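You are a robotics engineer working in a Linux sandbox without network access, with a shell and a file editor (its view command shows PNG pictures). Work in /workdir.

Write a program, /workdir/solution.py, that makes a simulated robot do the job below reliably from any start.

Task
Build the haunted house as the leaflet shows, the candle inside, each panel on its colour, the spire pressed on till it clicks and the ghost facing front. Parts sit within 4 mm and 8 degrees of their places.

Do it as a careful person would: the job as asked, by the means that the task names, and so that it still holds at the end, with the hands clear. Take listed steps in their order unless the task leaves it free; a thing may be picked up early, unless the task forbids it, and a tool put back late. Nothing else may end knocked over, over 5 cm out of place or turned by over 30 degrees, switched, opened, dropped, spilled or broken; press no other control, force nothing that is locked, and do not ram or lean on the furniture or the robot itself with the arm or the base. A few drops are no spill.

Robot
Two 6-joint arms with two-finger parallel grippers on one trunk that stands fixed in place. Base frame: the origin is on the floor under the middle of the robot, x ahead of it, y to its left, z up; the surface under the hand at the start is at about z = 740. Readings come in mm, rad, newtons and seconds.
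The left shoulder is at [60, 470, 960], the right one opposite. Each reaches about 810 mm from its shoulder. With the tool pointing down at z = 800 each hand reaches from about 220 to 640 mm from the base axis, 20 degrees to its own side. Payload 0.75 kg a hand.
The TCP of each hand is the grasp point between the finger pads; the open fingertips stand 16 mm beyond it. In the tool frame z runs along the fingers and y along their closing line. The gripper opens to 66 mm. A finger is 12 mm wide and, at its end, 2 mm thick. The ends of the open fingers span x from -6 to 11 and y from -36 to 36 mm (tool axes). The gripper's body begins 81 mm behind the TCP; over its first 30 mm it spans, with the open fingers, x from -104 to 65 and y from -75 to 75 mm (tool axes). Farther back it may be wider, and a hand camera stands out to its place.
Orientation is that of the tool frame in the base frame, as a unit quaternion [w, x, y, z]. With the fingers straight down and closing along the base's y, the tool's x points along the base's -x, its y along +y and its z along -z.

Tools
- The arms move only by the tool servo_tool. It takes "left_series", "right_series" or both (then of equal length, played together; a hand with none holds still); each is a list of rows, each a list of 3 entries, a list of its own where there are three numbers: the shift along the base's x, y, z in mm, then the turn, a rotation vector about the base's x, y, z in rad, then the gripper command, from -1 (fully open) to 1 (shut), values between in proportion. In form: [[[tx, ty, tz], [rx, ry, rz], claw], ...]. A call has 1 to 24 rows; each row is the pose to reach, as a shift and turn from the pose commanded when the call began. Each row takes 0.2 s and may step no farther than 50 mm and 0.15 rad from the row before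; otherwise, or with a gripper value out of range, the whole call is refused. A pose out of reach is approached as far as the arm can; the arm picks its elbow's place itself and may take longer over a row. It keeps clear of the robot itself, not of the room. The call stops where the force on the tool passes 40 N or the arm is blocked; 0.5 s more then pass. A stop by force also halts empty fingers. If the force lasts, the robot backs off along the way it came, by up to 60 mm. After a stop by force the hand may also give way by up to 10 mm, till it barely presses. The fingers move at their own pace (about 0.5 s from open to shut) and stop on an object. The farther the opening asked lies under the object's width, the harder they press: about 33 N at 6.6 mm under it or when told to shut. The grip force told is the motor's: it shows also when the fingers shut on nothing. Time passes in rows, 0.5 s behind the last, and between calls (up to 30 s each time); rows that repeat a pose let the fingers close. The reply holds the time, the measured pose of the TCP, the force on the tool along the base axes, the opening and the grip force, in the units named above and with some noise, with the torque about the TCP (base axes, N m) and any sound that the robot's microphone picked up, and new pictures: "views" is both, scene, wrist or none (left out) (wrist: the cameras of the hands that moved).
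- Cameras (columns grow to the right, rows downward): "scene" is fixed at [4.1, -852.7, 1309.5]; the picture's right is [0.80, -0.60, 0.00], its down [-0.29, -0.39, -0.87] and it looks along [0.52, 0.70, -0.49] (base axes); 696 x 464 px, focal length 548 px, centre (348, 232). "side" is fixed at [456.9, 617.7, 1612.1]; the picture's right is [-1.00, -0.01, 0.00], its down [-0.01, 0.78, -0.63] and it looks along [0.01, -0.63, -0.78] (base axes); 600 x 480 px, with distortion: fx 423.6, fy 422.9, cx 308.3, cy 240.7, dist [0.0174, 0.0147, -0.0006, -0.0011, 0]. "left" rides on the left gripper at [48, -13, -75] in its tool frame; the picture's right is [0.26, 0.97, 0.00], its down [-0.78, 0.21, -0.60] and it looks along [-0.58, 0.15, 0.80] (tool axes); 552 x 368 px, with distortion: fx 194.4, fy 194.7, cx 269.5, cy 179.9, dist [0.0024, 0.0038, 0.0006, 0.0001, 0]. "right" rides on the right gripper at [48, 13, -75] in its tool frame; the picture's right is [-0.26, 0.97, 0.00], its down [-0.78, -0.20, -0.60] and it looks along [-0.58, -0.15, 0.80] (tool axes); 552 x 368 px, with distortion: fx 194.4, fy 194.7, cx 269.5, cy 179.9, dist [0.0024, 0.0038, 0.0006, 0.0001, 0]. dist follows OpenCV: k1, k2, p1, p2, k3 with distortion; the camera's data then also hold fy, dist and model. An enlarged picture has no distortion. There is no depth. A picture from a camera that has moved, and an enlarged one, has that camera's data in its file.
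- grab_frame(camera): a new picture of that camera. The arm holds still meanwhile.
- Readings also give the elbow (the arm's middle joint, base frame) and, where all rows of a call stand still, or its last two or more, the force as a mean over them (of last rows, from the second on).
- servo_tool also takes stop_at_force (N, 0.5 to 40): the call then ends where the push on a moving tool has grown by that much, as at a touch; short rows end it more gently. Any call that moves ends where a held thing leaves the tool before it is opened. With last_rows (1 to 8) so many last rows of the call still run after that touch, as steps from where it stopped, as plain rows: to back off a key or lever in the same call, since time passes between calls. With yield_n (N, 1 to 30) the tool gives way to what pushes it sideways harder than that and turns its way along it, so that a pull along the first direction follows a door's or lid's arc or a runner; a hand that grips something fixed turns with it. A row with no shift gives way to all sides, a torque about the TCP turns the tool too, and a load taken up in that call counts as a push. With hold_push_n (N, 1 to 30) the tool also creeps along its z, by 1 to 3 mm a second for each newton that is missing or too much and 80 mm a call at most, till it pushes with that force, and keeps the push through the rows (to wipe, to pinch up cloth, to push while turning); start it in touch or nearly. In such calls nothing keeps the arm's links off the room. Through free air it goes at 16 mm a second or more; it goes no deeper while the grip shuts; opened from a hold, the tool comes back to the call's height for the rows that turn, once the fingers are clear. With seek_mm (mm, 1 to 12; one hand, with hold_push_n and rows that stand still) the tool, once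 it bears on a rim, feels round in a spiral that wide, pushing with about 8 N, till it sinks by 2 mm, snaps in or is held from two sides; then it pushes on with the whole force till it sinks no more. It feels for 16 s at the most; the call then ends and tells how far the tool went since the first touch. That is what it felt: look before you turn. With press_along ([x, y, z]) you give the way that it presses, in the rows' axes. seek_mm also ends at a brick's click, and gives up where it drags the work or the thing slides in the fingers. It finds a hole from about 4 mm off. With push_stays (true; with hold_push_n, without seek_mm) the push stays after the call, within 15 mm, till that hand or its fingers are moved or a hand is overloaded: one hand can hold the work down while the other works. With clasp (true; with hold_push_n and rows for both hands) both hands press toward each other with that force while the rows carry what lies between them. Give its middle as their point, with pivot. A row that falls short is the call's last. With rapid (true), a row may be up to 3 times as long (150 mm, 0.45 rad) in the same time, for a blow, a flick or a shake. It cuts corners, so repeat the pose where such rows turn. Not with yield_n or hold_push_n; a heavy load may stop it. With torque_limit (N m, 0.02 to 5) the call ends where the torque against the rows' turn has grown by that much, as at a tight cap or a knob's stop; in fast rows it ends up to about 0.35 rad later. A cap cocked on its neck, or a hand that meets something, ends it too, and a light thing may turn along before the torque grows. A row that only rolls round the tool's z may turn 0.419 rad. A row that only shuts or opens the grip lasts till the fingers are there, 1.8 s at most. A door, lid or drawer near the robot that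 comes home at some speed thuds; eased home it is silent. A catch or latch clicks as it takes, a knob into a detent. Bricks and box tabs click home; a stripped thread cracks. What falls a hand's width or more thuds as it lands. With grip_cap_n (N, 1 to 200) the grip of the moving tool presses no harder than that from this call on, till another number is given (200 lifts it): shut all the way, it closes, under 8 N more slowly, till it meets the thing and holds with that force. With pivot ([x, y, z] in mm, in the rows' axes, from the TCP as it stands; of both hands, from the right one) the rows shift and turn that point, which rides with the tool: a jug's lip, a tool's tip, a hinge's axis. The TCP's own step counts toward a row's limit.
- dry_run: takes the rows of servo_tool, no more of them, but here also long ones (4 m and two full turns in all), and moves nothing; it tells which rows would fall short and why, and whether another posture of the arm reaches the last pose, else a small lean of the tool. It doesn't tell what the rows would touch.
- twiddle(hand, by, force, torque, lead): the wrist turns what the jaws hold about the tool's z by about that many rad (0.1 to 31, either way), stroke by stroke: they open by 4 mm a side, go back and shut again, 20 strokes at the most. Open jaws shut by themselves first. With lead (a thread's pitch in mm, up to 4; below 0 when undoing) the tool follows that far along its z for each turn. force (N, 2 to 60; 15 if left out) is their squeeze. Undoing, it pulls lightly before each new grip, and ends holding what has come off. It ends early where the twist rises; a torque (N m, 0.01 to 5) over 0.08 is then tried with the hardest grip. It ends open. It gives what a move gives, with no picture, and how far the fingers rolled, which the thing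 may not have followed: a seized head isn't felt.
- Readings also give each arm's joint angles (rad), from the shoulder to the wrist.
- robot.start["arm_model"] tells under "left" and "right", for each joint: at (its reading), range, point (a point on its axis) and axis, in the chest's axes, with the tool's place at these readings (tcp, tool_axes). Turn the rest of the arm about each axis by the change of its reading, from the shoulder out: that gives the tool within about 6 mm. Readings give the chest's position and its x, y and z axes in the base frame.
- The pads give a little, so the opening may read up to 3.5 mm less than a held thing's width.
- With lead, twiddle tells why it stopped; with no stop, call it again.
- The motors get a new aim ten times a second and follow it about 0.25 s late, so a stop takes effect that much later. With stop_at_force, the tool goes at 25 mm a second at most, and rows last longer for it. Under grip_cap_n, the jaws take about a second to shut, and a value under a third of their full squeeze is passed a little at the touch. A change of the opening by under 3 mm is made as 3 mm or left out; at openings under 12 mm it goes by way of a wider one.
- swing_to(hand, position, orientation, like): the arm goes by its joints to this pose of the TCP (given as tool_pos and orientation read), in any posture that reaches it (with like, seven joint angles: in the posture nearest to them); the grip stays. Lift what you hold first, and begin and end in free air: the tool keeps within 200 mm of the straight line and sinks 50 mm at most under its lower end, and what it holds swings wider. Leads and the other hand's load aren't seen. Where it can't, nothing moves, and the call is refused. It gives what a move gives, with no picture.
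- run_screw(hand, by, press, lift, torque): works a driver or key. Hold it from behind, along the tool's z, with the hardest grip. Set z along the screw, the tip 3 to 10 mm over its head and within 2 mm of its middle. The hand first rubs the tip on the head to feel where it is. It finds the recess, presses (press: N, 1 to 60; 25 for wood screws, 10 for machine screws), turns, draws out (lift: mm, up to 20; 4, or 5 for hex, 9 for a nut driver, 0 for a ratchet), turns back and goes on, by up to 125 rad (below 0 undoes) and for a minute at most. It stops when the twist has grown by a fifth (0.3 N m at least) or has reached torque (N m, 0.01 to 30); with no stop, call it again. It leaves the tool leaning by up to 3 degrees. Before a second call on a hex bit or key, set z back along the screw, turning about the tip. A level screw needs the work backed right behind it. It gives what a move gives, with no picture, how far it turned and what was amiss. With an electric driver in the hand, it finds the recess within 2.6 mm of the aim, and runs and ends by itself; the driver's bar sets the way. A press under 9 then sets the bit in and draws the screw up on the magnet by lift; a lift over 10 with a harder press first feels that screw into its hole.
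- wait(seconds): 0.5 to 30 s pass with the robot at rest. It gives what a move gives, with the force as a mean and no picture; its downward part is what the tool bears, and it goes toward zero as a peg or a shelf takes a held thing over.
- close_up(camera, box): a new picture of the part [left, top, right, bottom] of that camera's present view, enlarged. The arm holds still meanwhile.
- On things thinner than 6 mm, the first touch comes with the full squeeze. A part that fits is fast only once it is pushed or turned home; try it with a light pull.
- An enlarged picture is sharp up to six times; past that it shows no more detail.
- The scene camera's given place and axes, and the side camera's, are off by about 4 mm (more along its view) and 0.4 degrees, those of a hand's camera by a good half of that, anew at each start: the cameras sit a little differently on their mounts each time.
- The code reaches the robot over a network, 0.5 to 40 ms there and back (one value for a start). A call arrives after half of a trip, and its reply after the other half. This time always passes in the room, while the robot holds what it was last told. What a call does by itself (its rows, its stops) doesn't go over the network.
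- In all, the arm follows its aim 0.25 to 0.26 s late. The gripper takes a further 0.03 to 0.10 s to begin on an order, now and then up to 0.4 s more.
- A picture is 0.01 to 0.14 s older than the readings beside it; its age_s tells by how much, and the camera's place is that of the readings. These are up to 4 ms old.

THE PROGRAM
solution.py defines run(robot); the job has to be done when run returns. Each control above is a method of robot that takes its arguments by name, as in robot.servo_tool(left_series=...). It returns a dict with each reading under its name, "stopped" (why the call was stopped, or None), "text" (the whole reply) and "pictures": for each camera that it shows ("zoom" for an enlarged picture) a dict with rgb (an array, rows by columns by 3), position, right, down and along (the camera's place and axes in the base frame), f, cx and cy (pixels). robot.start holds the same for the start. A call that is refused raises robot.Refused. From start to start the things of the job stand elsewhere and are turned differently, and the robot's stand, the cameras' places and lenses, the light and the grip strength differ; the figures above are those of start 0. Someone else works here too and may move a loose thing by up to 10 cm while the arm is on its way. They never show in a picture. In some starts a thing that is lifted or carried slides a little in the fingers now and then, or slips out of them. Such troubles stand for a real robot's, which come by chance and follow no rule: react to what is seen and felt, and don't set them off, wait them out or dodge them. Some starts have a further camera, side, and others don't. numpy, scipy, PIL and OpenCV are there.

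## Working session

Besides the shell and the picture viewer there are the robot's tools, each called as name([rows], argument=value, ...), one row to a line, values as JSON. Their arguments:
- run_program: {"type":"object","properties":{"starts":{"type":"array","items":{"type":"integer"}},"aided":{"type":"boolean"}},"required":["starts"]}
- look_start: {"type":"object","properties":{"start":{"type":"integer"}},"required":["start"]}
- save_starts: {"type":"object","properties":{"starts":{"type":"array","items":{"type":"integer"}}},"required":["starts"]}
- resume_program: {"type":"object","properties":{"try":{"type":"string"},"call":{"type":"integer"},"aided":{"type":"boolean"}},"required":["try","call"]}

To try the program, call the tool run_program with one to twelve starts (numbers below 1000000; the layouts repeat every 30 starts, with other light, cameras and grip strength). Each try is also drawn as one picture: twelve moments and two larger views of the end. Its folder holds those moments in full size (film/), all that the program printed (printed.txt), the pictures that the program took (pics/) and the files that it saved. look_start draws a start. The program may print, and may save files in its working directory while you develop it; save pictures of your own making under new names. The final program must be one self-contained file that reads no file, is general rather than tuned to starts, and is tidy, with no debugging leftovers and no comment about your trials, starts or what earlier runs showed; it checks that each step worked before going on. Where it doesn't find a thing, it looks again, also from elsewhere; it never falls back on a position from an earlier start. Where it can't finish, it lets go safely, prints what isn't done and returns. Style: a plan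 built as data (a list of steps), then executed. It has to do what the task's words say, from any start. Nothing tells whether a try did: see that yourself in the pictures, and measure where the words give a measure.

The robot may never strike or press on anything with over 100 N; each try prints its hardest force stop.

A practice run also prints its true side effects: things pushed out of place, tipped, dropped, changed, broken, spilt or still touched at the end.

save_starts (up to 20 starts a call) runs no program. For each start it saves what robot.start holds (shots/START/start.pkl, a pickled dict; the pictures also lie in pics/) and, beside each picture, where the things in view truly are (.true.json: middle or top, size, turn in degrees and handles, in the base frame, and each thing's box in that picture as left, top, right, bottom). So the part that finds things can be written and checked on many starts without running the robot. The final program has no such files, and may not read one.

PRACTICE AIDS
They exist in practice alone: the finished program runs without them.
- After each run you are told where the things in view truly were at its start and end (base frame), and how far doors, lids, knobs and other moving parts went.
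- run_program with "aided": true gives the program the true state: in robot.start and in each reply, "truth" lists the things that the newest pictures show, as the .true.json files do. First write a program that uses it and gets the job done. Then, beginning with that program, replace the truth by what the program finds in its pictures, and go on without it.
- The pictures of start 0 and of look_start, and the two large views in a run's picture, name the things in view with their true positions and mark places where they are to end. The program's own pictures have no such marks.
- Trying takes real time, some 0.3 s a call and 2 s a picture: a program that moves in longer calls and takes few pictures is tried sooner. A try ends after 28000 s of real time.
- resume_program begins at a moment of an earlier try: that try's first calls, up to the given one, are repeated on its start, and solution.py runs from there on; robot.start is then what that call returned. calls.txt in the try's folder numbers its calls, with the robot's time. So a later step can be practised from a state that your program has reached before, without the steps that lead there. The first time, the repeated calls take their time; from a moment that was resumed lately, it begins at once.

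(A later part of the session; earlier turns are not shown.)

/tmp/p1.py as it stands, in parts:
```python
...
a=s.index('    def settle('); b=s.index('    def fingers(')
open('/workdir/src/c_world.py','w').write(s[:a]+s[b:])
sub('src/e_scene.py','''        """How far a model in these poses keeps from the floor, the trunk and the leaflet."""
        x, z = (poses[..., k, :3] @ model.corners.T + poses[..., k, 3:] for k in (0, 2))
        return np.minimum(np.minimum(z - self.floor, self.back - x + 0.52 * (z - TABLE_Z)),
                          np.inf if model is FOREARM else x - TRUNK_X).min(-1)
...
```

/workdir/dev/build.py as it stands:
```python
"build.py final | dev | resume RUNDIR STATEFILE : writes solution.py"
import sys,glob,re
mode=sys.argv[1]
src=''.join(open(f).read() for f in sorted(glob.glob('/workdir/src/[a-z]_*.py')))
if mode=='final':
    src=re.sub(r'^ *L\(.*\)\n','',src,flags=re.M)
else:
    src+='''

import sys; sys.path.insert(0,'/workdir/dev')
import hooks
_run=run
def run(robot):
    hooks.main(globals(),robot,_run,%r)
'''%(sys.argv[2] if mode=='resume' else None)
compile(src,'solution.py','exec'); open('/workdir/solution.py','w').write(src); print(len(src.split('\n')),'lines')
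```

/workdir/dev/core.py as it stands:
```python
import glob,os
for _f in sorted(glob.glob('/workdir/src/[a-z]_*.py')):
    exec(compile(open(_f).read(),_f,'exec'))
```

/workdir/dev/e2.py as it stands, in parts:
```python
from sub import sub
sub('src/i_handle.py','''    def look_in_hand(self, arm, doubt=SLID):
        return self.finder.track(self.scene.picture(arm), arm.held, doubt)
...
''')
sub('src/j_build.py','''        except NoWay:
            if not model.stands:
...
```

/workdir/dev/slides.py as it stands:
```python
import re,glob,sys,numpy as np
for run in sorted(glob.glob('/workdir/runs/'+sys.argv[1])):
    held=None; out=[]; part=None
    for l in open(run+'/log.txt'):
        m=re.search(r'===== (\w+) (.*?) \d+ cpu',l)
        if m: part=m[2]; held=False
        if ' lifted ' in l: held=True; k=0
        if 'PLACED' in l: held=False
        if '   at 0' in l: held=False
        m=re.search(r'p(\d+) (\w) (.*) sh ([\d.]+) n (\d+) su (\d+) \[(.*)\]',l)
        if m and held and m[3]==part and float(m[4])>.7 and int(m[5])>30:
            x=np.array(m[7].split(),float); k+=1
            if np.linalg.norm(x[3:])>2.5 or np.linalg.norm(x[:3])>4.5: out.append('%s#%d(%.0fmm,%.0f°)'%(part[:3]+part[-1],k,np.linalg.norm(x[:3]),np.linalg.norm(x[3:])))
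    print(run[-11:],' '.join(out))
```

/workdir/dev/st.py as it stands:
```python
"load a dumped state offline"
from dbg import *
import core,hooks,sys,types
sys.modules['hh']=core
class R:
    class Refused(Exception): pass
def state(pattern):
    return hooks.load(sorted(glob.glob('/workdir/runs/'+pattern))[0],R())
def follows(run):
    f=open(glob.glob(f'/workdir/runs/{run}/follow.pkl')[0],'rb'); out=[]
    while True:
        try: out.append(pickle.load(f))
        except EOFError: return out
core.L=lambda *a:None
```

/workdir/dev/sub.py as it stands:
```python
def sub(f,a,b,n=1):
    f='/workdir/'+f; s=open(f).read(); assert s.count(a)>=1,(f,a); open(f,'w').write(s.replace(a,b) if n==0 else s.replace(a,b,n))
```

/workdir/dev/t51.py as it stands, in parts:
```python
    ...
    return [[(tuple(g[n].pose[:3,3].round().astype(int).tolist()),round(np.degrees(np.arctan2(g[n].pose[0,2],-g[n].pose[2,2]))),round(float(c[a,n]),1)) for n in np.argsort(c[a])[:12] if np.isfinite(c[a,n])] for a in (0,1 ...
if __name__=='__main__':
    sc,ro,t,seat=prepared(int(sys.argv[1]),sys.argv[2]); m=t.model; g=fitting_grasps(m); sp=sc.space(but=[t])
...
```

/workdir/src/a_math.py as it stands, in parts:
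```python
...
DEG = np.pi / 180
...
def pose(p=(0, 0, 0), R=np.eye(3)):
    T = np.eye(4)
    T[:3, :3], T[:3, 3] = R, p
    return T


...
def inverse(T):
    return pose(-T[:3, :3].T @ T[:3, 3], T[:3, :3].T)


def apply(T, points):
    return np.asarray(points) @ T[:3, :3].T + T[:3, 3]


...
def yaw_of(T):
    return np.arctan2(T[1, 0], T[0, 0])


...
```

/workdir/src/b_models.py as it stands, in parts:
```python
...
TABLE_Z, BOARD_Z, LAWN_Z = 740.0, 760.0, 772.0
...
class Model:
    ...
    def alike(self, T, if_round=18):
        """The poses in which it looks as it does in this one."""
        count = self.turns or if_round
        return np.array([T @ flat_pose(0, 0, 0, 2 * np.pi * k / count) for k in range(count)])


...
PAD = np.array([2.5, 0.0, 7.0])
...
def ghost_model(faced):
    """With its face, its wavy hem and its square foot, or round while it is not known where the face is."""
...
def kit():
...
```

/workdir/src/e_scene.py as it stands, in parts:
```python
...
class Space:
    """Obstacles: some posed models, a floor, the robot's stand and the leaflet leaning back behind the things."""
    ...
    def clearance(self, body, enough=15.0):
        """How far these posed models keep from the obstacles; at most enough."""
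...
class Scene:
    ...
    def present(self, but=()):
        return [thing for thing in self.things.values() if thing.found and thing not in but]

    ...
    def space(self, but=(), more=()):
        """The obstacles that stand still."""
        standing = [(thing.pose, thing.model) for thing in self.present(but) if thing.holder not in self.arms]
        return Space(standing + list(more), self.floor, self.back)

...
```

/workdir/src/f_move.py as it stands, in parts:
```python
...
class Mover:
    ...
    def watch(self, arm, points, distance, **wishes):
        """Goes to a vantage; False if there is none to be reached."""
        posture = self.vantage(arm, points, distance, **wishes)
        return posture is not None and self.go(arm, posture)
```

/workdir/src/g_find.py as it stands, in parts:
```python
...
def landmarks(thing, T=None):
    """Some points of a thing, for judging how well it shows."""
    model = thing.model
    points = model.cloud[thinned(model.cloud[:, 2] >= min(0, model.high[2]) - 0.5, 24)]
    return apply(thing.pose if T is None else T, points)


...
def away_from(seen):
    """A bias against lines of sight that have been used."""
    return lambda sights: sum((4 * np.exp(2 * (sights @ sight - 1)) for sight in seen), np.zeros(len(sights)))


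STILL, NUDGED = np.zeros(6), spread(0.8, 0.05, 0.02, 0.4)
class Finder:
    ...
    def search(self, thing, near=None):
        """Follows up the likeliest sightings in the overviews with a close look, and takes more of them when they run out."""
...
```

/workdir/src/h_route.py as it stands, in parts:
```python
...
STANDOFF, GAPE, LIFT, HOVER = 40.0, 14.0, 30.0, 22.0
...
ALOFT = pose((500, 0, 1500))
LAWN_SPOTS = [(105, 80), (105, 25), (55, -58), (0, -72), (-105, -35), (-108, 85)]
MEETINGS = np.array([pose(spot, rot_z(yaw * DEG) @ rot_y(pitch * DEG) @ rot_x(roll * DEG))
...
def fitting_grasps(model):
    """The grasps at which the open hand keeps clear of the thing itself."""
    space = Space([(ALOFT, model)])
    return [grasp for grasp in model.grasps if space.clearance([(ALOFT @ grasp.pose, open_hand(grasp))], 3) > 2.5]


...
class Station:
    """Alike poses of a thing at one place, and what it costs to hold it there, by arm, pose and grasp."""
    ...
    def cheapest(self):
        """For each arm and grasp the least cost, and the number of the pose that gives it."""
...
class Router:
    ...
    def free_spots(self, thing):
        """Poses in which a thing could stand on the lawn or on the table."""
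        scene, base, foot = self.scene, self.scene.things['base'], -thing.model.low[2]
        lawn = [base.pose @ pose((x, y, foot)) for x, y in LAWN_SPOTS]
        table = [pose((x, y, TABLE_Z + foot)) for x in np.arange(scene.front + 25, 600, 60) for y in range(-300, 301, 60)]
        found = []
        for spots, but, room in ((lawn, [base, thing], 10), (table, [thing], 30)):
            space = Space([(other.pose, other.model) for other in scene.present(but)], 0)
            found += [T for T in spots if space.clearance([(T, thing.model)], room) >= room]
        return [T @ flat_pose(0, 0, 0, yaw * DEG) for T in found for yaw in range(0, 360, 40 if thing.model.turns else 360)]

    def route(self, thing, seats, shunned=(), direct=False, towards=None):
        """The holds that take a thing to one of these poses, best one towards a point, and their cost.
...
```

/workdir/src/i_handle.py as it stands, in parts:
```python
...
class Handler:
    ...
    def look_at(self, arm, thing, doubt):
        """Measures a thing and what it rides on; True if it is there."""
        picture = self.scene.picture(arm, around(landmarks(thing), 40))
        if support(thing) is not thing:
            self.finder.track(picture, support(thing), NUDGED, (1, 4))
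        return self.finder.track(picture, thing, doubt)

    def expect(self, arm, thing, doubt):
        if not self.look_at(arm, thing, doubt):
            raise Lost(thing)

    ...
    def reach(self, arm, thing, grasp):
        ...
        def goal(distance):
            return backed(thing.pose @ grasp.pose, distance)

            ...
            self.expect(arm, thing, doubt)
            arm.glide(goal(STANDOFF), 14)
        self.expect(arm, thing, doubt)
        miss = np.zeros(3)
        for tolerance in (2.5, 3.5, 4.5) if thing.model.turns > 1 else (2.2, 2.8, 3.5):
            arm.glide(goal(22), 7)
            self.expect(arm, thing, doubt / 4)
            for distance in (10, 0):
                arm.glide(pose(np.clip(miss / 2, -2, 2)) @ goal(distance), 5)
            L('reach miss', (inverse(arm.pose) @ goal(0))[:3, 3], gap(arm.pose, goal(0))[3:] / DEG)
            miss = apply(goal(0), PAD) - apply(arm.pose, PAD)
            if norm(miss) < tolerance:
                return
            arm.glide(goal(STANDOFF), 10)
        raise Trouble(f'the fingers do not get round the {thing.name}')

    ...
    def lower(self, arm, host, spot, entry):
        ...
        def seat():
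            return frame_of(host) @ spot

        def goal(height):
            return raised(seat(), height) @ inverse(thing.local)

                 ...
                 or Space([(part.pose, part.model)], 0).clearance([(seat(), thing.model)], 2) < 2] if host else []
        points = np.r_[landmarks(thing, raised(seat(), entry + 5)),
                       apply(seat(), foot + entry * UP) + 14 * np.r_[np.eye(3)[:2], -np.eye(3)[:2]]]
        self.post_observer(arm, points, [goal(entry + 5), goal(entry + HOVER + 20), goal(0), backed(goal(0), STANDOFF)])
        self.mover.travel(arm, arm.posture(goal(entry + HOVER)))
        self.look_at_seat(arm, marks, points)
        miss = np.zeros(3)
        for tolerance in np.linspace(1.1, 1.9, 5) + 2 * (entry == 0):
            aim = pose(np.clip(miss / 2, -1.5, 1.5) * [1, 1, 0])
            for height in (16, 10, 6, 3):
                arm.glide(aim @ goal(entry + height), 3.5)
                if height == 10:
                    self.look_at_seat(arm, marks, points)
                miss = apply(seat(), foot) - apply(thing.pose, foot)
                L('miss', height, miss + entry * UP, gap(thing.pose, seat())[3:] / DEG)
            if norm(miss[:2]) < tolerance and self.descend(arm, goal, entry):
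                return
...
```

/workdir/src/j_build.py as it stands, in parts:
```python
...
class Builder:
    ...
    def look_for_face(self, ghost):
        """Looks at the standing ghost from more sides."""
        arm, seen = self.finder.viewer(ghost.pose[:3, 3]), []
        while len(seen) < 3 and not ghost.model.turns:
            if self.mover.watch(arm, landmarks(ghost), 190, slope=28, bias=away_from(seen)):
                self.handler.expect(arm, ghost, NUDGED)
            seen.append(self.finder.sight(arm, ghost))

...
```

View /tmp/m.png

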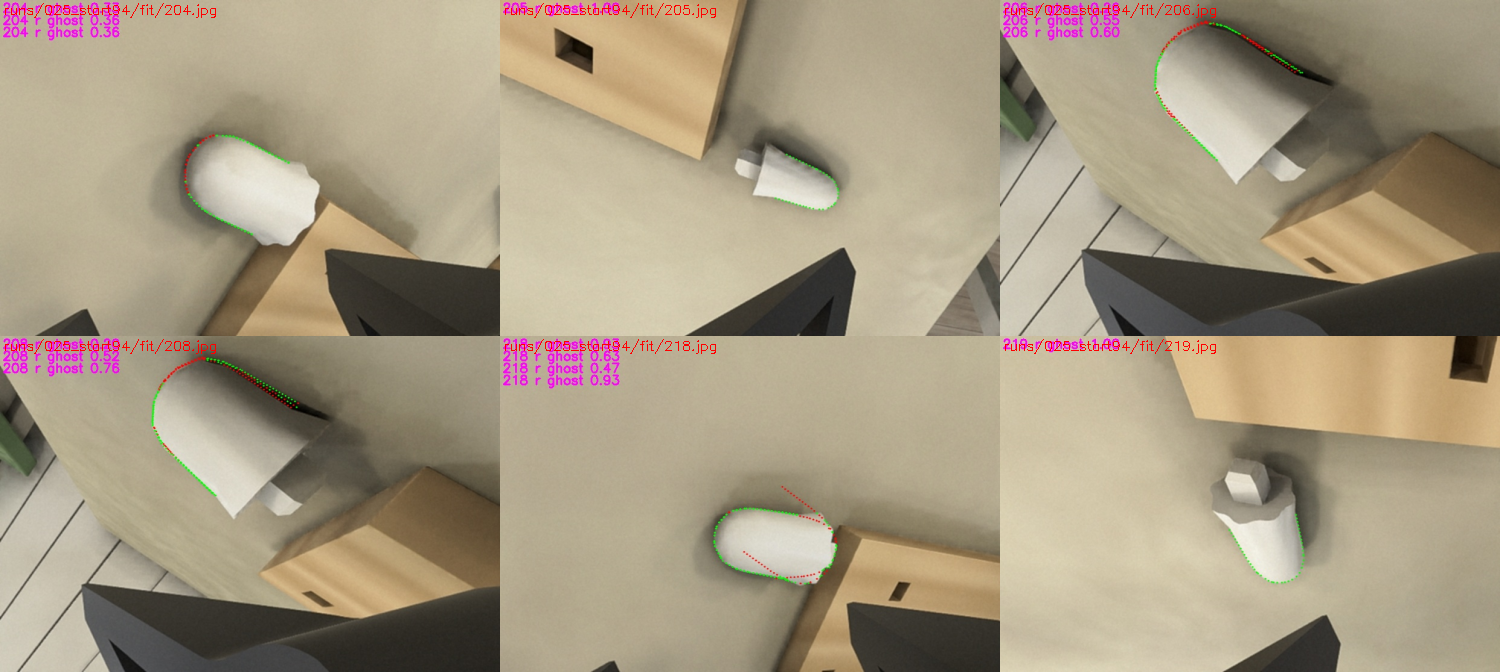

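```bash
cd /workdir/dev && cat > t59.py <<'EOF'
from st import *
import sys,time
b=state('025_start99/state/*install_pumpkin*'); sc=b.scene; t=sc.things['pumpkin']; m=t.model=kit()[t.name]
sp=sc.space(but=[t]); g=fitting_grasps(m); seat=b.base.pose@b.seats[t]
d=lambda n:(tuple(apply(g[n].pose,PAD).round().astype(int).tolist()),round(np.degrees(np.arctan2(g[n].pose[0,2],-g[n].pose[2,2]))))
print(t.pose[:3,3],seat[:3,3],b.base.pose[:3,3],yaw_of(b.base.pose)/DEG, [a.errors[:6]/DEG for a in sc.arms])
for cnt in (18,72):
  st=Station(sc.arms,g,m.alike(seat,cnt),m.entry+HOVER,sp); gi,k=st.cheapest()
  print('give',[[(d(n),round(float(gi[a,n]),1),round(yaw_of(st.poses[k[a,n]])/DEG)) for n in np.flatnonzero(np.isfinite(gi[a]))] for a in (0,1)])
ta=Station(sc.arms,g,m.alike(t.pose),LIFT,sp).cheapest()[0]
print('take',[[(d(n),round(float(ta[a,n]),1)) for n in np.flatnonzero(np.isfinite(ta[a]))] for a in (0,1)])
for T in b.router.free_spots(t):
    c=Station(sc.arms,g,m.alike(T),LIFT,sp).cheapest()[0]
    print(T[:3,3].round(),c.min(1).round(1),end='; ')
EOF
python t59.py
```

```text
[ 605.47 -396.9   739.94] [420.14  69.44 772.05] [360.66  23.62 772.05] 169.36750221857415 [array([-0.82,  0.4 , -0.52,  3.63,  0.07,  1.68]), array([ 1.05, -0.43, -0.02, -4.39, -0.56, -5.47])]
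give [[(((0, 0, 17), -50), 2.3, 109), (((0, 0, 17), -40), 3.7, 109), (((0, 0, 17), 20), 1.7, -111), (((0, 0, 17), 30), 1.4, -131), (((0, 0, 17), 40), 1.4, -131), (((0, 0, 17), 50), 1.4, -111), (((0, 0, 17), 60), 1.9, -71), (((5, 0, 23), -50), 1.1, 109), (((4, 0, 24), -40), 1.2, 69), (((3, 0, 25), -30), 0.3, 69), (((-2, 0, 26), 20), 0.2, -111), (((-4, 0, 25), 30), 0.1, -91), (((-4, 0, 24), 40), 0.2, -131), (((-5, 0, 23), 50), 0.2, -131), (((-6, 0, 22), 60), 1.9, -71)], []]
give [[(((0, 0, 17), -60), 1.6, 114), (((0, 0, 17), -50), 2.3, 109), (((0, 0, 17), -40), 2.3, 74), (((0, 0, 17), -30), 2.2, 79), (((0, 0, 17), 20), 1.6, -106), (((0, 0, 17), 30), 1.4, -131), (((0, 0, 17), 40), 1.4, -131), (((0, 0, 17), 50), 1.2, -136), (((0, 0, 17), 60), 1.9, -71), (((6, 0, 22), -60), 0.9, 114), (((5, 0, 23), -50), 1.1, 109), (((4, 0, 24), -40), 1.2, 69), (((3, 0, 25), -30), 0.2, 79), (((-2, 0, 26), 20), 0.1, -106), (((-4, 0, 25), 30), 0.1, -91), (((-4, 0, 24), 40), 0.2, -121), (((-5, 0, 23), 50), 0.2, -131), (((-6, 0, 22), 60), 1.0, -66)], []]
take [[], [(((0, 0, 17), -40), 1.2), (((0, 0, 17), -30), 1.3), (((0, 0, 17), -20), 1.2), (((0, 0, 17), -10), 1.1), (((0, 0, 17), 0), 0.9), (((0, 0, 17), 10), 1.0), (((0, 0, 17), 20), 1.2), (((0, 0, 17), 30), 1.4), (((0, 0, 17), 40), 1.4), (((0, 0, 17), 50), 2.1), (((4, 0, 24), -40), 0.3), (((3, 0, 25), -30), 0.1), (((2, 0, 26), -20), 0.1), (((1, 0, 26), -10), 0.1), (((0, 0, 26), 0), 0.2), (((-1, 0, 26), 10), 0.0), (((-2, 0, 26), 20), 0.0), (((-4, 0, 25), 30), 0.1), (((-4, 0, 24), 40), 0.2), (((-5, 0, 23), 50), 0.7)]]
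[243. -36. 772.] [inf inf]; [253.  18. 772.] [inf inf]; [317.  91. 772.] [0.1 inf]; [374.  94. 772.] [0.1 inf]; [470.  39. 772.] [0.2 inf]; [451. -80. 772.] [inf 0.2]; [ 242. -300.  740.] [inf  0.]; [ 242. -240.  740.] [inf  0.]; [ 242. -180.  740.] [inf  0.]; [ 242. -120.  740.] [inf 0.2]; [242. 240. 740.] [ 0. inf]; [242. 300. 740.] [ 0. inf]; [ 302. -300.  740.] [inf  0.]; [ 302. -240.  740.] [inf  0.]; [ 302. -180.  740.] [inf  0.]; [302. 240. 740.] [ 0. inf]; [302. 300. 740.] [ 0. inf]; [ 362. -300.  740.] [inf  0.]; [ 362. -240.  740.] [inf  0.]; [ 362. -180.  740.] [inf  0.]; [ 542. -120.  740.] [inf  0.]; [542. -60. 740.] [inf 0.1]; 
```

```bash
cd /workdir/dev && cat > t60.py <<'EOF'
from st import *
import sys,time
b=state('025_start99/state/*install_pumpkin*'); sc=b.scene; t=sc.things['pumpkin']; m=t.model=kit()[t.name]
sp=sc.space(but=[t]); g=fitting_grasps(m); base=b.base; t0=time.time()
allsp=Space([(o.pose,o.model) for o in sc.present([t])],0); nob=Space([(o.pose,o.model) for o in sc.present([t,base])],0)
for y in range(200,-201,-20):
    row=[]
    for x in range(240,661,20):
        l=apply(inverse(base.pose),(x,y,772)); on=abs(l[0])<125 and abs(l[1])<95
        T=pose((x,y,772 if on else 740))
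        if (nob if on else allsp).clearance([(T,m)])<3: row.append('#'); continue
        c=Station(sc.arms,g,m.alike(T),LIFT,sp).cheapest()[0].min(1)
        row.append('%d'%min(9,c.sum()) if np.isfinite(c).all() else 'l' if np.isfinite(c[0]) else 'r' if np.isfinite(c[1]) else '.')
    print('%4d'%y,' '.join(row))
print(time.time()-t0)
EOF
python t60.py
```

```text
 200 l l 2 l l l l # # # # # # # # # # # # . . .
 180 # l l l l l l # # # # # # # # # # # # . . .
 160 # # # # # # l # # # # # # # # # # # # . . .
 140 # # # # # # # # # # # # # # # # # # # l . .
 120 # l l l l l l # # # # # # # # l l l l l . .
 100 # 3 3 l l l l l l l l l # # # # l l l l . .
  80 # 2 5 l l l l l l l l l l # # l l l l l . .
  60 # 2 4 # # # l l l l l l l # # l l l l l . .
  40 . . # # # # # # # # # l l # # l l l l l . .
  20 . . . # # # # # # # # l l # # . 3 2 l . . .
   0 . . # # # # # # # # . . . # # . 1 2 3 . . .
 -20 . . # # # # # # # # r r # # . r 2 2 r r . .
 -40 . . # # # # # # # # r r # # . r r r r r . .
 -60 # # # # # # # # # # r r # # r r r r r r . .
 -80 # # # # # # # # # # r r # # r r r r r r . .
-100 r r r # # # # # # # # # # # r r r r r r . .
-120 r r r r r r r r r # # # # r r r r r r r . .
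-140 r r r r r r r r r r r r r r r r r r r r . .
-160 r r r r r r r r r # # # # # # # r r r r . .
-180 r r r r r r r r r # # # # # # # # r r r . .
-200 r r r r r r r r r # # # # # # # # r r r . .
69.69586086273193
```

```bash
cd /workdir/dev && cat > e4.py <<'EOF'
from sub import sub
sub('src/j_build.py','''        while len(seen) < 3 and not ghost.model.turns:
            if self.mover.watch(arm, landmarks(ghost), 190, slope=28, bias=away_from(seen)):
                self.handler.expect(arm, ghost, NUDGED)
''','''        while len(seen) < 3 and not ghost.model.turns and ghost.pose[2, 2] > 0.9:
            if self.mover.watch(arm, landmarks(ghost), 190, slope=28, bias=away_from(seen)):
                self.handler.look_at(arm, ghost, NUDGED)
''')
sub('src/h_route.py','''LAWN_SPOTS = [(105, 80), (105, 25), (55, -58), (0, -72), (-105, -35), (-108, 85)]''','''LAWN_SPOTS = [(105, 80), (105, 25), (100, -61), (55, -58), (0, -72), (-100, -61), (-108, -10), (-108, 85)]''')
sub('src/h_route.py','''        table = [pose((x, y, TABLE_Z + foot)) for x in np.arange(scene.front + 25, 600, 60) for y in range(-300, 301, 60)]
        found = []
        for spots, but, room in ((lawn, [base, thing], 10), (table, [thing], 30)):''','''        table = [pose((x, y, TABLE_Z + foot)) for y in (0, 30, -30, 60, -60, 90, -90, 130, -130, 180, -180, 240, -240, 300, -300)
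                 for x in np.arange(scene.front + 25, 620, 25 if abs(y) < 100 else 60)]
        found = []
        for spots, but, room in ((lawn, [base, thing], 10), (table, [thing], 22)):''')
EOF
python e4.py; cat > t61.py <<'EOF'
from st import *
import sys,time
def fresh(b):
    K=kit()
    for n,t in b.scene.things.items(): t.model=ghost_model(bool(t.model.turns)) if n=='ghost' else K[n]
    return b
if __name__=='__main__':
  for pat in sys.argv[1:]:
    b=fresh(state(pat)); sc=b.scene; t=sc.things[pat.split('install_')[1].strip('*').replace('_',' ')]; t0=time.time()
    if t.name=='ghost': t.model=ghost_model(True)
    H,c=b.router.route(t,[b.base.pose@b.seats[t]]); print(pat,round(c,1),[(h.arm.side,h.end[:3,3].round()) for h in H],round(time.time()-t0,1))
EOF
python t61.py '025_start99/state/*install_pumpkin*' '025_start94/state/*install_ghost*' '025_start91/state/*install_ghost*' '025_start94/state/*install_pumpkin*'; grep -h "route.*\(ghost\|pumpkin\|spire\|candle\)" ../runs/025_*/log.txt | awk '{print $3,$4}' | sort | uniq -c | sort -k2,2 -k3,3n | awk '{printf "%s %s; ",$2,$3}'
```

```text
025_start99/state/*install_pumpkin* 9.7 [('right', array([567.,   0., 740.])), ('left', array([420.,  69., 772.]))] 2.7
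025_start94/state/*install_ghost* 7.3 [('right', array([553.,  30., 752.])), ('left', array([418., 143., 772.]))] 1.4
025_start91/state/*install_ghost* 7.9 [('right', array([371., 180., 752.])), ('left', array([439.,  32., 772.]))] 1.0
025_start94/state/*install_pumpkin* 9.1 [('left', array([553.,   0., 740.])), ('right', array([417., -15., 772.]))] 2.6
candle 1.7; candle 1.9; candle 2.0; candle 2.3; candle 2.4; candle 2.5; candle 2.6; candle 2.7; candle 2.8; candle 2.9; candle 3.0; candle 3.7; ghost 0.1; ghost 0.2; ghost 0.3; ghost 1.1; ghost 1.2; ghost 1.3; ghost 1.5; ghost 2.2; ghost 6.4; ghost 7.3; ghost 7.9; pumpkin inf; pumpkin 1.4; pumpkin 2.0; pumpkin 2.2; pumpkin 2.3; pumpkin 2.6; pumpkin 2.7; pumpkin 2.8; pumpkin 2.9; pumpkin 3.0; pumpkin 3.1; pumpkin 3.7; pumpkin 4.9; pumpkin 5.6; pumpkin 6.3; pumpkin 6.7; pumpkin 6.9; pumpkin 7.1; pumpkin 7.6; pumpkin 7.7; pumpkin 7.9; pumpkin 8.3; pumpkin 9.4; spire 2.9; spire 3.3; spire 3.4; spire 3.5; spire 3.6; spire 3.7; 
```

```bash
cd /workdir && for r in runs/025_*; do echo "$r: $(grep -c 'reach miss' $r/log.txt) reaches, $(grep -c '^ *[0-9]* miss 3 ' $r/log.txt) aims, $(grep INSPECT $r/log.txt | sed 's/.*INSPECT//' | grep -o '[0-9]\.[0-9]*' | sort -n | head -3 | tr '\n' ' ') $(grep -h 'SOUND\|STOP' $r/log.txt | sed 's/ *[0-9]* *//' | sort | uniq -c | tr '\n' ' ')"; done; python dev/slides.py '025*'; awk '/===== install candle/{f=1} /===== slide base/{f=0} f' runs/025_start97/log.txt | cut -c1-130 | grep -v "   p" | head -70
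```

```text
runs/025_start100: 26 reaches, 29 aims, 0.82 0.94 0.95        1 SOUND heard: snap 
runs/025_start102: 25 reaches, 21 aims, 0.65 0.84 0.91        1 SOUND heard: snap 
runs/025_start103: 20 reaches, 22 aims, 0.81 0.91 0.93        1 SOUND heard: snap 
runs/025_start104: 21 reaches, 26 aims, 0.79 0.82 0.91        1 SOUND heard: snap 
runs/025_start105: 24 reaches, 34 aims, 0.82 0.87 0.87        1 SOUND heard: snap 
runs/025_start91: 26 reaches, 25 aims, 0.75 0.76 0.89        1 SOUND heard: snap 
runs/025_start92: 21 reaches, 25 aims, 0.69 0.9 0.91        1 SOUND heard: snap 
runs/025_start94: 20 reaches, 20 aims,        1 SOUND heard: snap 
runs/025_start96: 23 reaches, 28 aims, 0.67 0.82 0.91        1 SOUND heard: snap 
runs/025_start97: 24 reaches, 33 aims, 0.73 0.8 0.88        1 SOUND heard: snap 
runs/025_start98: 19 reaches, 19 aims, 0.86 0.88 0.93        1 SOUND heard: snap 
runs/025_start99: 24 reaches, 32 aims,        1 SOUND heard: snap 
25_start100 oral#1(5mm,3°) oral#2(6mm,4°) purl#1(3mm,3°) purl#2(6mm,3°) purl#3(6mm,3°) purl#4(3mm,3°) roof#4(3mm,3°) roof#5(3mm,3°) roof#6(3mm,3°) pumn#4(5mm,5°) pumn#5(6mm,5°) fen2#1(6mm,5°) fen2#2(4mm,5°) fen2#3(4mm,5°) fen2#4(4mm,5°)
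25_start102 pumn#3(1mm,3°) pumn#5(2mm,4°) pumn#8(1mm,3°) pumn#9(2mm,3°) fen1#1(7mm,4°)
25_start103 pumn#8(2mm,4°)
25_start104 purl#2(5mm,2°) ghot#3(2mm,3°) fen2#7(1mm,3°) fen2#8(1mm,4°)
25_start105 pos3#1(5mm,1°) fen1#2(2mm,3°) fen1#3(2mm,3°) fen1#4(2mm,3°)
025_start91 grel#2(5mm,2°) spie#6(4mm,3°) pumn#4(1mm,3°) pumn#5(1mm,3°) pumn#6(1mm,3°)
025_start92 pumn#4(2mm,4°) pumn#5(2mm,4°) pumn#9(2mm,3°)
025_start94 pos4#4(7mm,3°) grel#4(2mm,3°) oral#3(1mm,3°) pumn#2(2mm,4°) pumn#3(2mm,4°) pumn#8(2mm,3°) pumn#8(2mm,4°)
025_start96 oral#1(7mm,5°) purl#4(7mm,1°) fen1#1(6mm,4°) fen1#2(6mm,4°) fen1#3(6mm,5°) fen1#5(3mm,3°) fen1#6(3mm,3°) fen2#3(9mm,4°)
025_start97 yell#1(4mm,3°) purl#1(3mm,3°) purl#2(5mm,2°) purl#3(5mm,2°) purl#4(1mm,3°) purl#5(3mm,3°) pumn#3(1mm,4°) pumn#4(1mm,3°) pumn#5(1mm,4°) pumn#6(1mm,5°) ghot#2(2mm,5°) ghot#3(1mm,4°) ghot#5(0mm,3°) ghot#6(0mm,4°) ghot#9(0mm,3°)
025_start98 oral#1(6mm,1°) purl#3(6mm,4°) pumn#2(1mm,4°) pumn#3(1mm,4°) pumn#10(1mm,3°)
025_start99 grel#1(4mm,4°) purl#1(3mm,3°) purl#2(7mm,2°) purl#3(6mm,2°) pumn#8(2mm,4°) pumn#2(1mm,3°) pumn#3(1mm,4°) pumn#4(2mm,4°) pumn#5(2mm,4°) pumn#6(2mm,4°) pumn#7(1mm,4°) pumn#6(4mm,4°) pumn#9(1mm,3°) pumn#10(3mm,4°) pumn#11(2mm,4°)
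 223 ===== install candle 84 cpu 18
 224 route candle 1.9 [('left', array([384.,  14., 758.]))]
 242 reach miss [ 1.3 -0.2  0.7] [ 0.3  0.  -0.1]
 244 grip 36.0 [ 1.3 -0.   0.7 -0.   0.2  0. ]
 248 lifted [ 0.4 -0.2 30.3] [-0.3  1.1 -3.4]
 267 miss 16 [ -0.2   0.  -17.7] [0.  0.3 0.3]
 271 miss 10 [ 1.  -1.  -7.8] [-0.6 -0.4 -0. ]
 273 miss 6 [ 0.5  0.7 -7.1] [ 0.1 -0.1  0. ]
 276 miss 3 [ 0.6 -1.5 -1.3] [-0.3 -0.1 -0.2]
 280 miss 16 [ -0.5   0.5 -15.8] [0.1 0.  0.1]
 284 miss 10 [ 0.4  0.9 -9.9] [ 0.2 -0.   0.1]
 285 miss 6 [ 0.4  1.3 -5.9] [ 0.1 -0.   0.1]
 287 miss 3 [-2.4  1.9 -3.2] [ 0.4  0.3 -0.1]
 290 miss 16 [  1.8  -2.6 -15.4] [-0.2 -0.1 -0. ]
 292 miss 10 [ 1.8 -1.7 -9.4] [-0.  -0.2  0. ]
 293 miss 6 [ 2.  -1.2 -4.7] [-0.1 -0.1 -0. ]
 294 miss 3 [ 1.5 -2.  -2.1] [-0.3 -0.1  0. ]
 297 miss 16 [ -0.5   1.3 -17.1] [0.3 0.1 0.1]
 301 miss 10 [-0.7  1.6 -9. ] [ 0.1 -0.  -0. ]
 302 miss 6 [-1.1  1.  -4.7] [-0.   0.2 -0. ]
 304 miss 3 [-2.   2.1 -3.6] [0.3 0.3 0. ]
 308 miss 16 [  1.9  -0.5 -14.9] [ 0.  -0.1 -0. ]
 312 miss 10 [ 1.7 -1.6 -8.1] [ 0.1 -0.1 -0. ]
 314 miss 6 [ 1. -1. -5.] [ 0.  -0.1 -0.1]
 315 miss 3 [ 0.5 -2.3 -2.3] [-0.1  0.  -0.3]
 317 TROUBLE the candle does not go in
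 318 route candle 1.7 [('left', array([384.,  13., 758.]))]
 329 miss 16 [ -0.2  -0.5 -16.3] [-0.1  0.1 -0.1]
 332 miss 10 [ 1.1 -0.1 -8.2] [-0.4 -0.3  0. ]
 334 miss 6 [-0.3  0.2 -7. ] [ 0.3 -0.   0.1]
 342 miss 3 [-0.5 -0.3 -2.9] [0.1 0.  0.2]
 344    at 0 left [-0.   0.4  0.4] [ 0.9 -1.4  0.8]
 349 PLACED candle [ 0.2 -0.6 -0.3  0.4  0.  -0.4]
```

```bash
cd /workdir/dev && cat t56.py; cat > t62.py <<'EOF'
from st import *
np.set_printoptions(precision=1,suppress=True,linewidth=200)
for f in follows('025_start97'):
    if 262<f['t']<345 and f['side']=='left':
        print(int(f['t']),len(f['path']),'want',(f['path'][-1]-f['q0'])*1e3,'err',(f['q']-f['path'][-1])*1e3,'lag',f['lag']*1e3)
print(f['band']*1e3)
EOF
python t62.py
```

```text
from st import *
import sys
np.set_printoptions(precision=1,suppress=True,linewidth=200)
F=follows(sys.argv[1]); a,b=map(float,sys.argv[2:4])
for f in F:
    if a<=f['t']<=b and len(f['path'])<12:
        print('%4d'%f['t'],f['side'][0],'move',(f['path'][-1]-f['q0'])*1e3,'err',(f['q']-f['path'][-1])*1e3,'lag',f['lag']*1e3)
        last=f
print(last['band']*1e3,last['q'].round(2).tolist())
264 20 want [  205.8   586.6 -1181.3     1.5   593.1  -175.5] err [ 0.1  3.7 -0.2  0.9  4.8  1.9] lag [-2.4 11.2 -0.7 -0.7  8.6  4.5]
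267 2 want [  0.6  -3.6  19.3  -3.4 -32.2  -0.5] err [ 1.4 -4.4  2.9 -4.1 -1.5 -2.4] lag [-1.1 48.9  2.4 -2.1  2.3  0.2]
269 3 want [ -1.3  12.2   2.8   4.1 -12.1   2.3] err [ 1.1  3.   0.9 -2.9 -0.1  3.1] lag [ 3.6 10.5  0.4 -6.3  3.7  0.1]
273 1 want [ -0.7  -4.6  15.1   0.8 -23.   -1.6] err [ 0.7 -0.4 -2.9  2.3  3.  -0.8] lag [ 3.2 53.  -3.5 -1.   6.8  1.8]
276 2 want [-0.6  4.5  5.3 -2.3 -9.6  0.8] err [-0.1  0.4  5.1 -1.5 -0.8  4.1] lag [2.4 7.9 4.6 0.5 3.  1.1]
278 4 want [  0.1 -25.3 -22.7   1.4  43.3  -3.9] err [-0.4 -2.   3.1 -1.7  0.2  2.9] lag [ 2.  51.2 16.6 -5.  -4.1  5.5]
280 2 want [  0.9  13.1  -3.8   1.7 -10.6  -2.5] err [-0.6 -1.2  3.   0.1 -3.1 -3.1] lag [-3.1  6.3 16.5 -3.2  0.8 -0.5]
282 2 want [  0.6   9.    2.6  -0.1 -10.4   3.1] err [ 0.1 -0.8 -0.3  2.   2.6 -2.4] lag [-2.4  6.7 -0.8 -1.2  6.4 -5.4]
285 2 want [ 0.1  9.9 -5.6 -3.2 -1.3  2.3] err [ 0.7 -1.5  3.1  2.1 -3.3 -1.8] lag [-1.8  6.  16.6  4.1  0.5 -4.8]
287 1 want [-0.6  5.6 -0.7 -2.1 -3.3  1.8] err [-1.5 -0.5  0.  -0.7 -9.  -0.3] lag [ 1.   7.1 13.5  1.2 -5.2 -3.3]
289 4 want [  1.2 -27.8 -11.    0.7  48.2   0.1] err [-1.3 -6.  11.6 -1.2 -4.2 -1.3] lag [-3.8 47.3 25.1  0.  -8.5 -4.3]
290 2 want [  2.2   6.6   7.9   1.3 -16.    2. ] err [-0.5 -2.7  7.4 -0.7 -0.7 -0.3] lag [-3.   4.8  6.9 -4.1  3.1 -3.3]
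291 2 want [  0.6  10.5  -1.8   0.8 -12.8   0.3] err [-0.7  1.5 -0.3  1.4  3.2 -0.9] lag [-3.2  8.9 13.2 -1.9  7.  -3.9]
293 2 want [ 0.8  6.3 -0.3 -2.2 -8.4  1.5] err [0.7 2.2 0.2 0.8 0.8 0.7] lag [-1.8  9.7 11.3  2.7  4.6 -2.3]
294 1 want [-0.7  1.9  2.2 -0.7 -7.4 -0.7] err [ 0.2  2.8 -2.1 -2.3  4.9  0.8] lag [ 2.7 10.3 -2.6 -0.3  8.7  3.4]
296 4 want [ -1.  -20.7 -29.    2.2  44.   -1.3] err [-0.6 -4.7  6.4 -0.8 -1.8 -1.3] lag [ 1.9 48.7 19.8 -4.1 -6.1  1.3]
297 3 want [  0.8  17.9 -11.3   0.8  -6.6   1.2] err [ 0.1 -7.4 10.4  1.5 -9.1 -1.5] lag [-2.4  0.2 23.9 -1.9 -5.4 -4.5]
299 3 want [ 0.  15.1 -4.6 -1.4 -4.4  1.4] err [ 0.6  0.5  0.3  1.1 -3.2 -1.4] lag [-1.8  8.  13.8  3.1  0.5 -4.4]
302 1 want [-0.2  2.2  6.  -1.  -7.7 -0. ] err [ 1.1  0.6  3.2 -4.1 -5.7  2.2] lag [-1.4  8.2  2.7 -2.2 -2.  -0.8]
304 1 want [-1.   3.5 -0.7  4.1 -0.9 -2.2] err [ 0.1 -0.8 -0.5 -1.7 -5.7 -0.2] lag [ 2.6  6.7 13.  -5.  -1.9  2.4]
306 4 want [ -0.1 -29.5  -6.3   1.6  42.8   0.4] err [-0.8 -5.7 -1.4  0.6 -5.6 -1.3] lag [ 1.7 47.7 12.1 -2.8 -9.9  1.1]
308 3 want [  1.2   6.4  20.6  -0.5 -14.5   1.5] err [ 1.2  1.4  1.   1.7 -2.1  1.2] lag [-1.3  8.9  0.5 -1.1  1.7 -1.8]
310 2 want [ -1.1   6.4   4.7  -1.6 -11.4  -1.2] err [ 0.5 -0.3  4.3 -1.4 -2.4  0.9] lag [3.  7.2 3.8 0.5 1.4 3.5]
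314 1 want [ 0.6  6.1 -4.6 -2.4 -2.   1.2] err [-0.4  2.2 -0.7  1.4 -1.   0.2] lag [ 2.1  9.7 12.8  3.4  2.8 -2.8]
315 1 want [ 0.5  2.   3.1 -1.4 -5.6 -0.3] err [-1.5 -0.5  3.4 -1.4 -1.3  4.7] lag [0.6 7.  2.9 0.5 2.4 1.9]
317 4 want [  1.1 -17.4 -34.3   1.4  50.1  -4.8] err [ 0.1 -3.6  5.2  0.9 -4.6  0.9] lag [-2.4 49.8 18.7 -2.5 -8.9  3.5]
325 5 want [ -1.1   1.9  -1.8  -3.4   2.5 347.7] err [-1.8  1.5 -2.  -0.  -0.3 -1.2] lag [ 0.7  9.  -2.5  2.1  3.5 -4.2]
329 2 want [  1.9   4.9  10.3  -1.6 -17.8   1.5] err [ 0.2 -1.1  1.  -2.3  0.6  3.3] lag [-2.3  6.4  0.5 -0.2  4.3  0.3]
331 2 want [ -0.2   8.8   4.6   2.4 -14.   -3.3] err [ 2.   2.5 -2.2 -2.4  2.9  3.8] lag [-0.3 10.  -2.7 -5.6  6.6  6.4]
334 1 want [ -1.4  -2.4  12.4  -0.1 -17.9  -0.8] err [-1.4 -3.9  4.1  3.1 -4.1 -4.4] lag [ 1.1 49.5  3.6 -0.1 -0.3 -1.8]
342 2 want [ 1.5  8.  -1.7 -3.  -2.5  4.4] err [-1.1 -0.7  1.7  0.5 -2.  -4.1] lag [-3.6  6.8 15.2  2.7  1.8 -7.1]
344 5 want [  1.2  25.5   9.2  -0.5 -33.7   4.1] err [ 0.6 -3.3  5.  -2.6 -3.1 -2.4] lag [-1.9  4.3  4.5 -0.5  0.6 -5.4]
[[-2.5  0.1 -0.5 -3.  -3.6 -3. ]
 [ 2.5 20.3 13.5  2.3  4.5  2.6]]
```

```bash
cd /workdir/dev && cat > t63.py <<'EOF'
import re,glob,sys,numpy as np
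for pat in sys.argv[1:]:
    P=[];F=[];N=[]
    for run in glob.glob('/workdir/runs/'+pat):
        seq=[]
        for l in open(run+'/log.txt'):
            m=re.search(r' miss 3 \[(.*?)\]',l)
            if m: seq.append(np.array(m[1].split(),float)[:2])
            if ('PLACED' in l or 'TROUBLE' in l or ' route ' in l) and seq:
                F.append(seq[0]); P+=list(zip(seq,seq[1:])); N.append(len(seq)); seq=[]
    P=np.array(P);F=np.array(F)
    print(pat,'n',len(F),'first rms',np.sqrt((F**2).sum(1).mean()).round(2),'retry rms',np.sqrt((P[:,1]**2).sum(1).mean()).round(2),'slope',((P[:,0]*P[:,1]).sum()/(P[:,0]**2).sum()).round(2),np.bincount(N))
    P=[];F=[];N=[]
    for run in glob.glob('/workdir/runs/'+pat):
        seq=[]
        for l in open(run+'/log.txt'):
            m=re.search(r' reach miss \[(.*?)\]',l)
            if m: seq.append(np.array(m[1].split(),float))
            if (' grip ' in l or 'TROUBLE' in l or ' route ' in l) and seq:
                F.append(seq[0]); P+=list(zip(seq,seq[1:])); N.append(len(seq)); seq=[]
    P=np.array(P);F=np.array(F)
    print('  reach','n',len(F),'first rms',np.sqrt((F**2).sum(1).mean()).round(2),'retry rms',np.sqrt((P[:,1]**2).sum(1).mean()).round(2),'slope',((P[:,0]*P[:,1]).sum()/(P[:,0]**2).sum()).round(2),np.bincount(N))
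EOF
python t63.py '023*' '024*' '025*'
```

```text
023* n 148 first rms 0.98 retry rms 1.17 slope 0.24 [  0 102  32  13   1]
  reach n 177 first rms 1.59 retry rms 1.83 slope 0.47 [  0 150  26   1]
024* n 95 first rms 1.16 retry rms 1.38 slope 0.34 [ 0 61 22 10  1  1]
  reach n 114 first rms 1.66 retry rms 2.55 slope 0.58 [ 0 98 12  4]
025* n 217 first rms 1.02 retry rms 1.49 slope -0.46 [  0 160  32  16   4   5]
  reach n 241 first rms 1.63 retry rms 1.57 slope -0.21 [  0 210  30   1]
```

```bash
cd /workdir/dev && cat > e5.py <<'EOF'
from sub import sub
sub('src/i_handle.py','pose(np.clip(miss / 2, -2, 2)) @ goal(distance)','pose(np.clip(miss / 3, -2, 2)) @ goal(distance)')
sub('src/i_handle.py','np.clip(miss / 2, -1.5, 1.5) * [1, 1, 0]','np.clip(miss / 5, -1, 1) * [1, 1, 0]')
EOF
python e5.py; cd ..; python dev/build.py dev; du -sh runs; df -h /workdir | tail -1
```

```text
2528 lines
8.7G	runs
/dev/vda        252G   11G   71G  13% /
```

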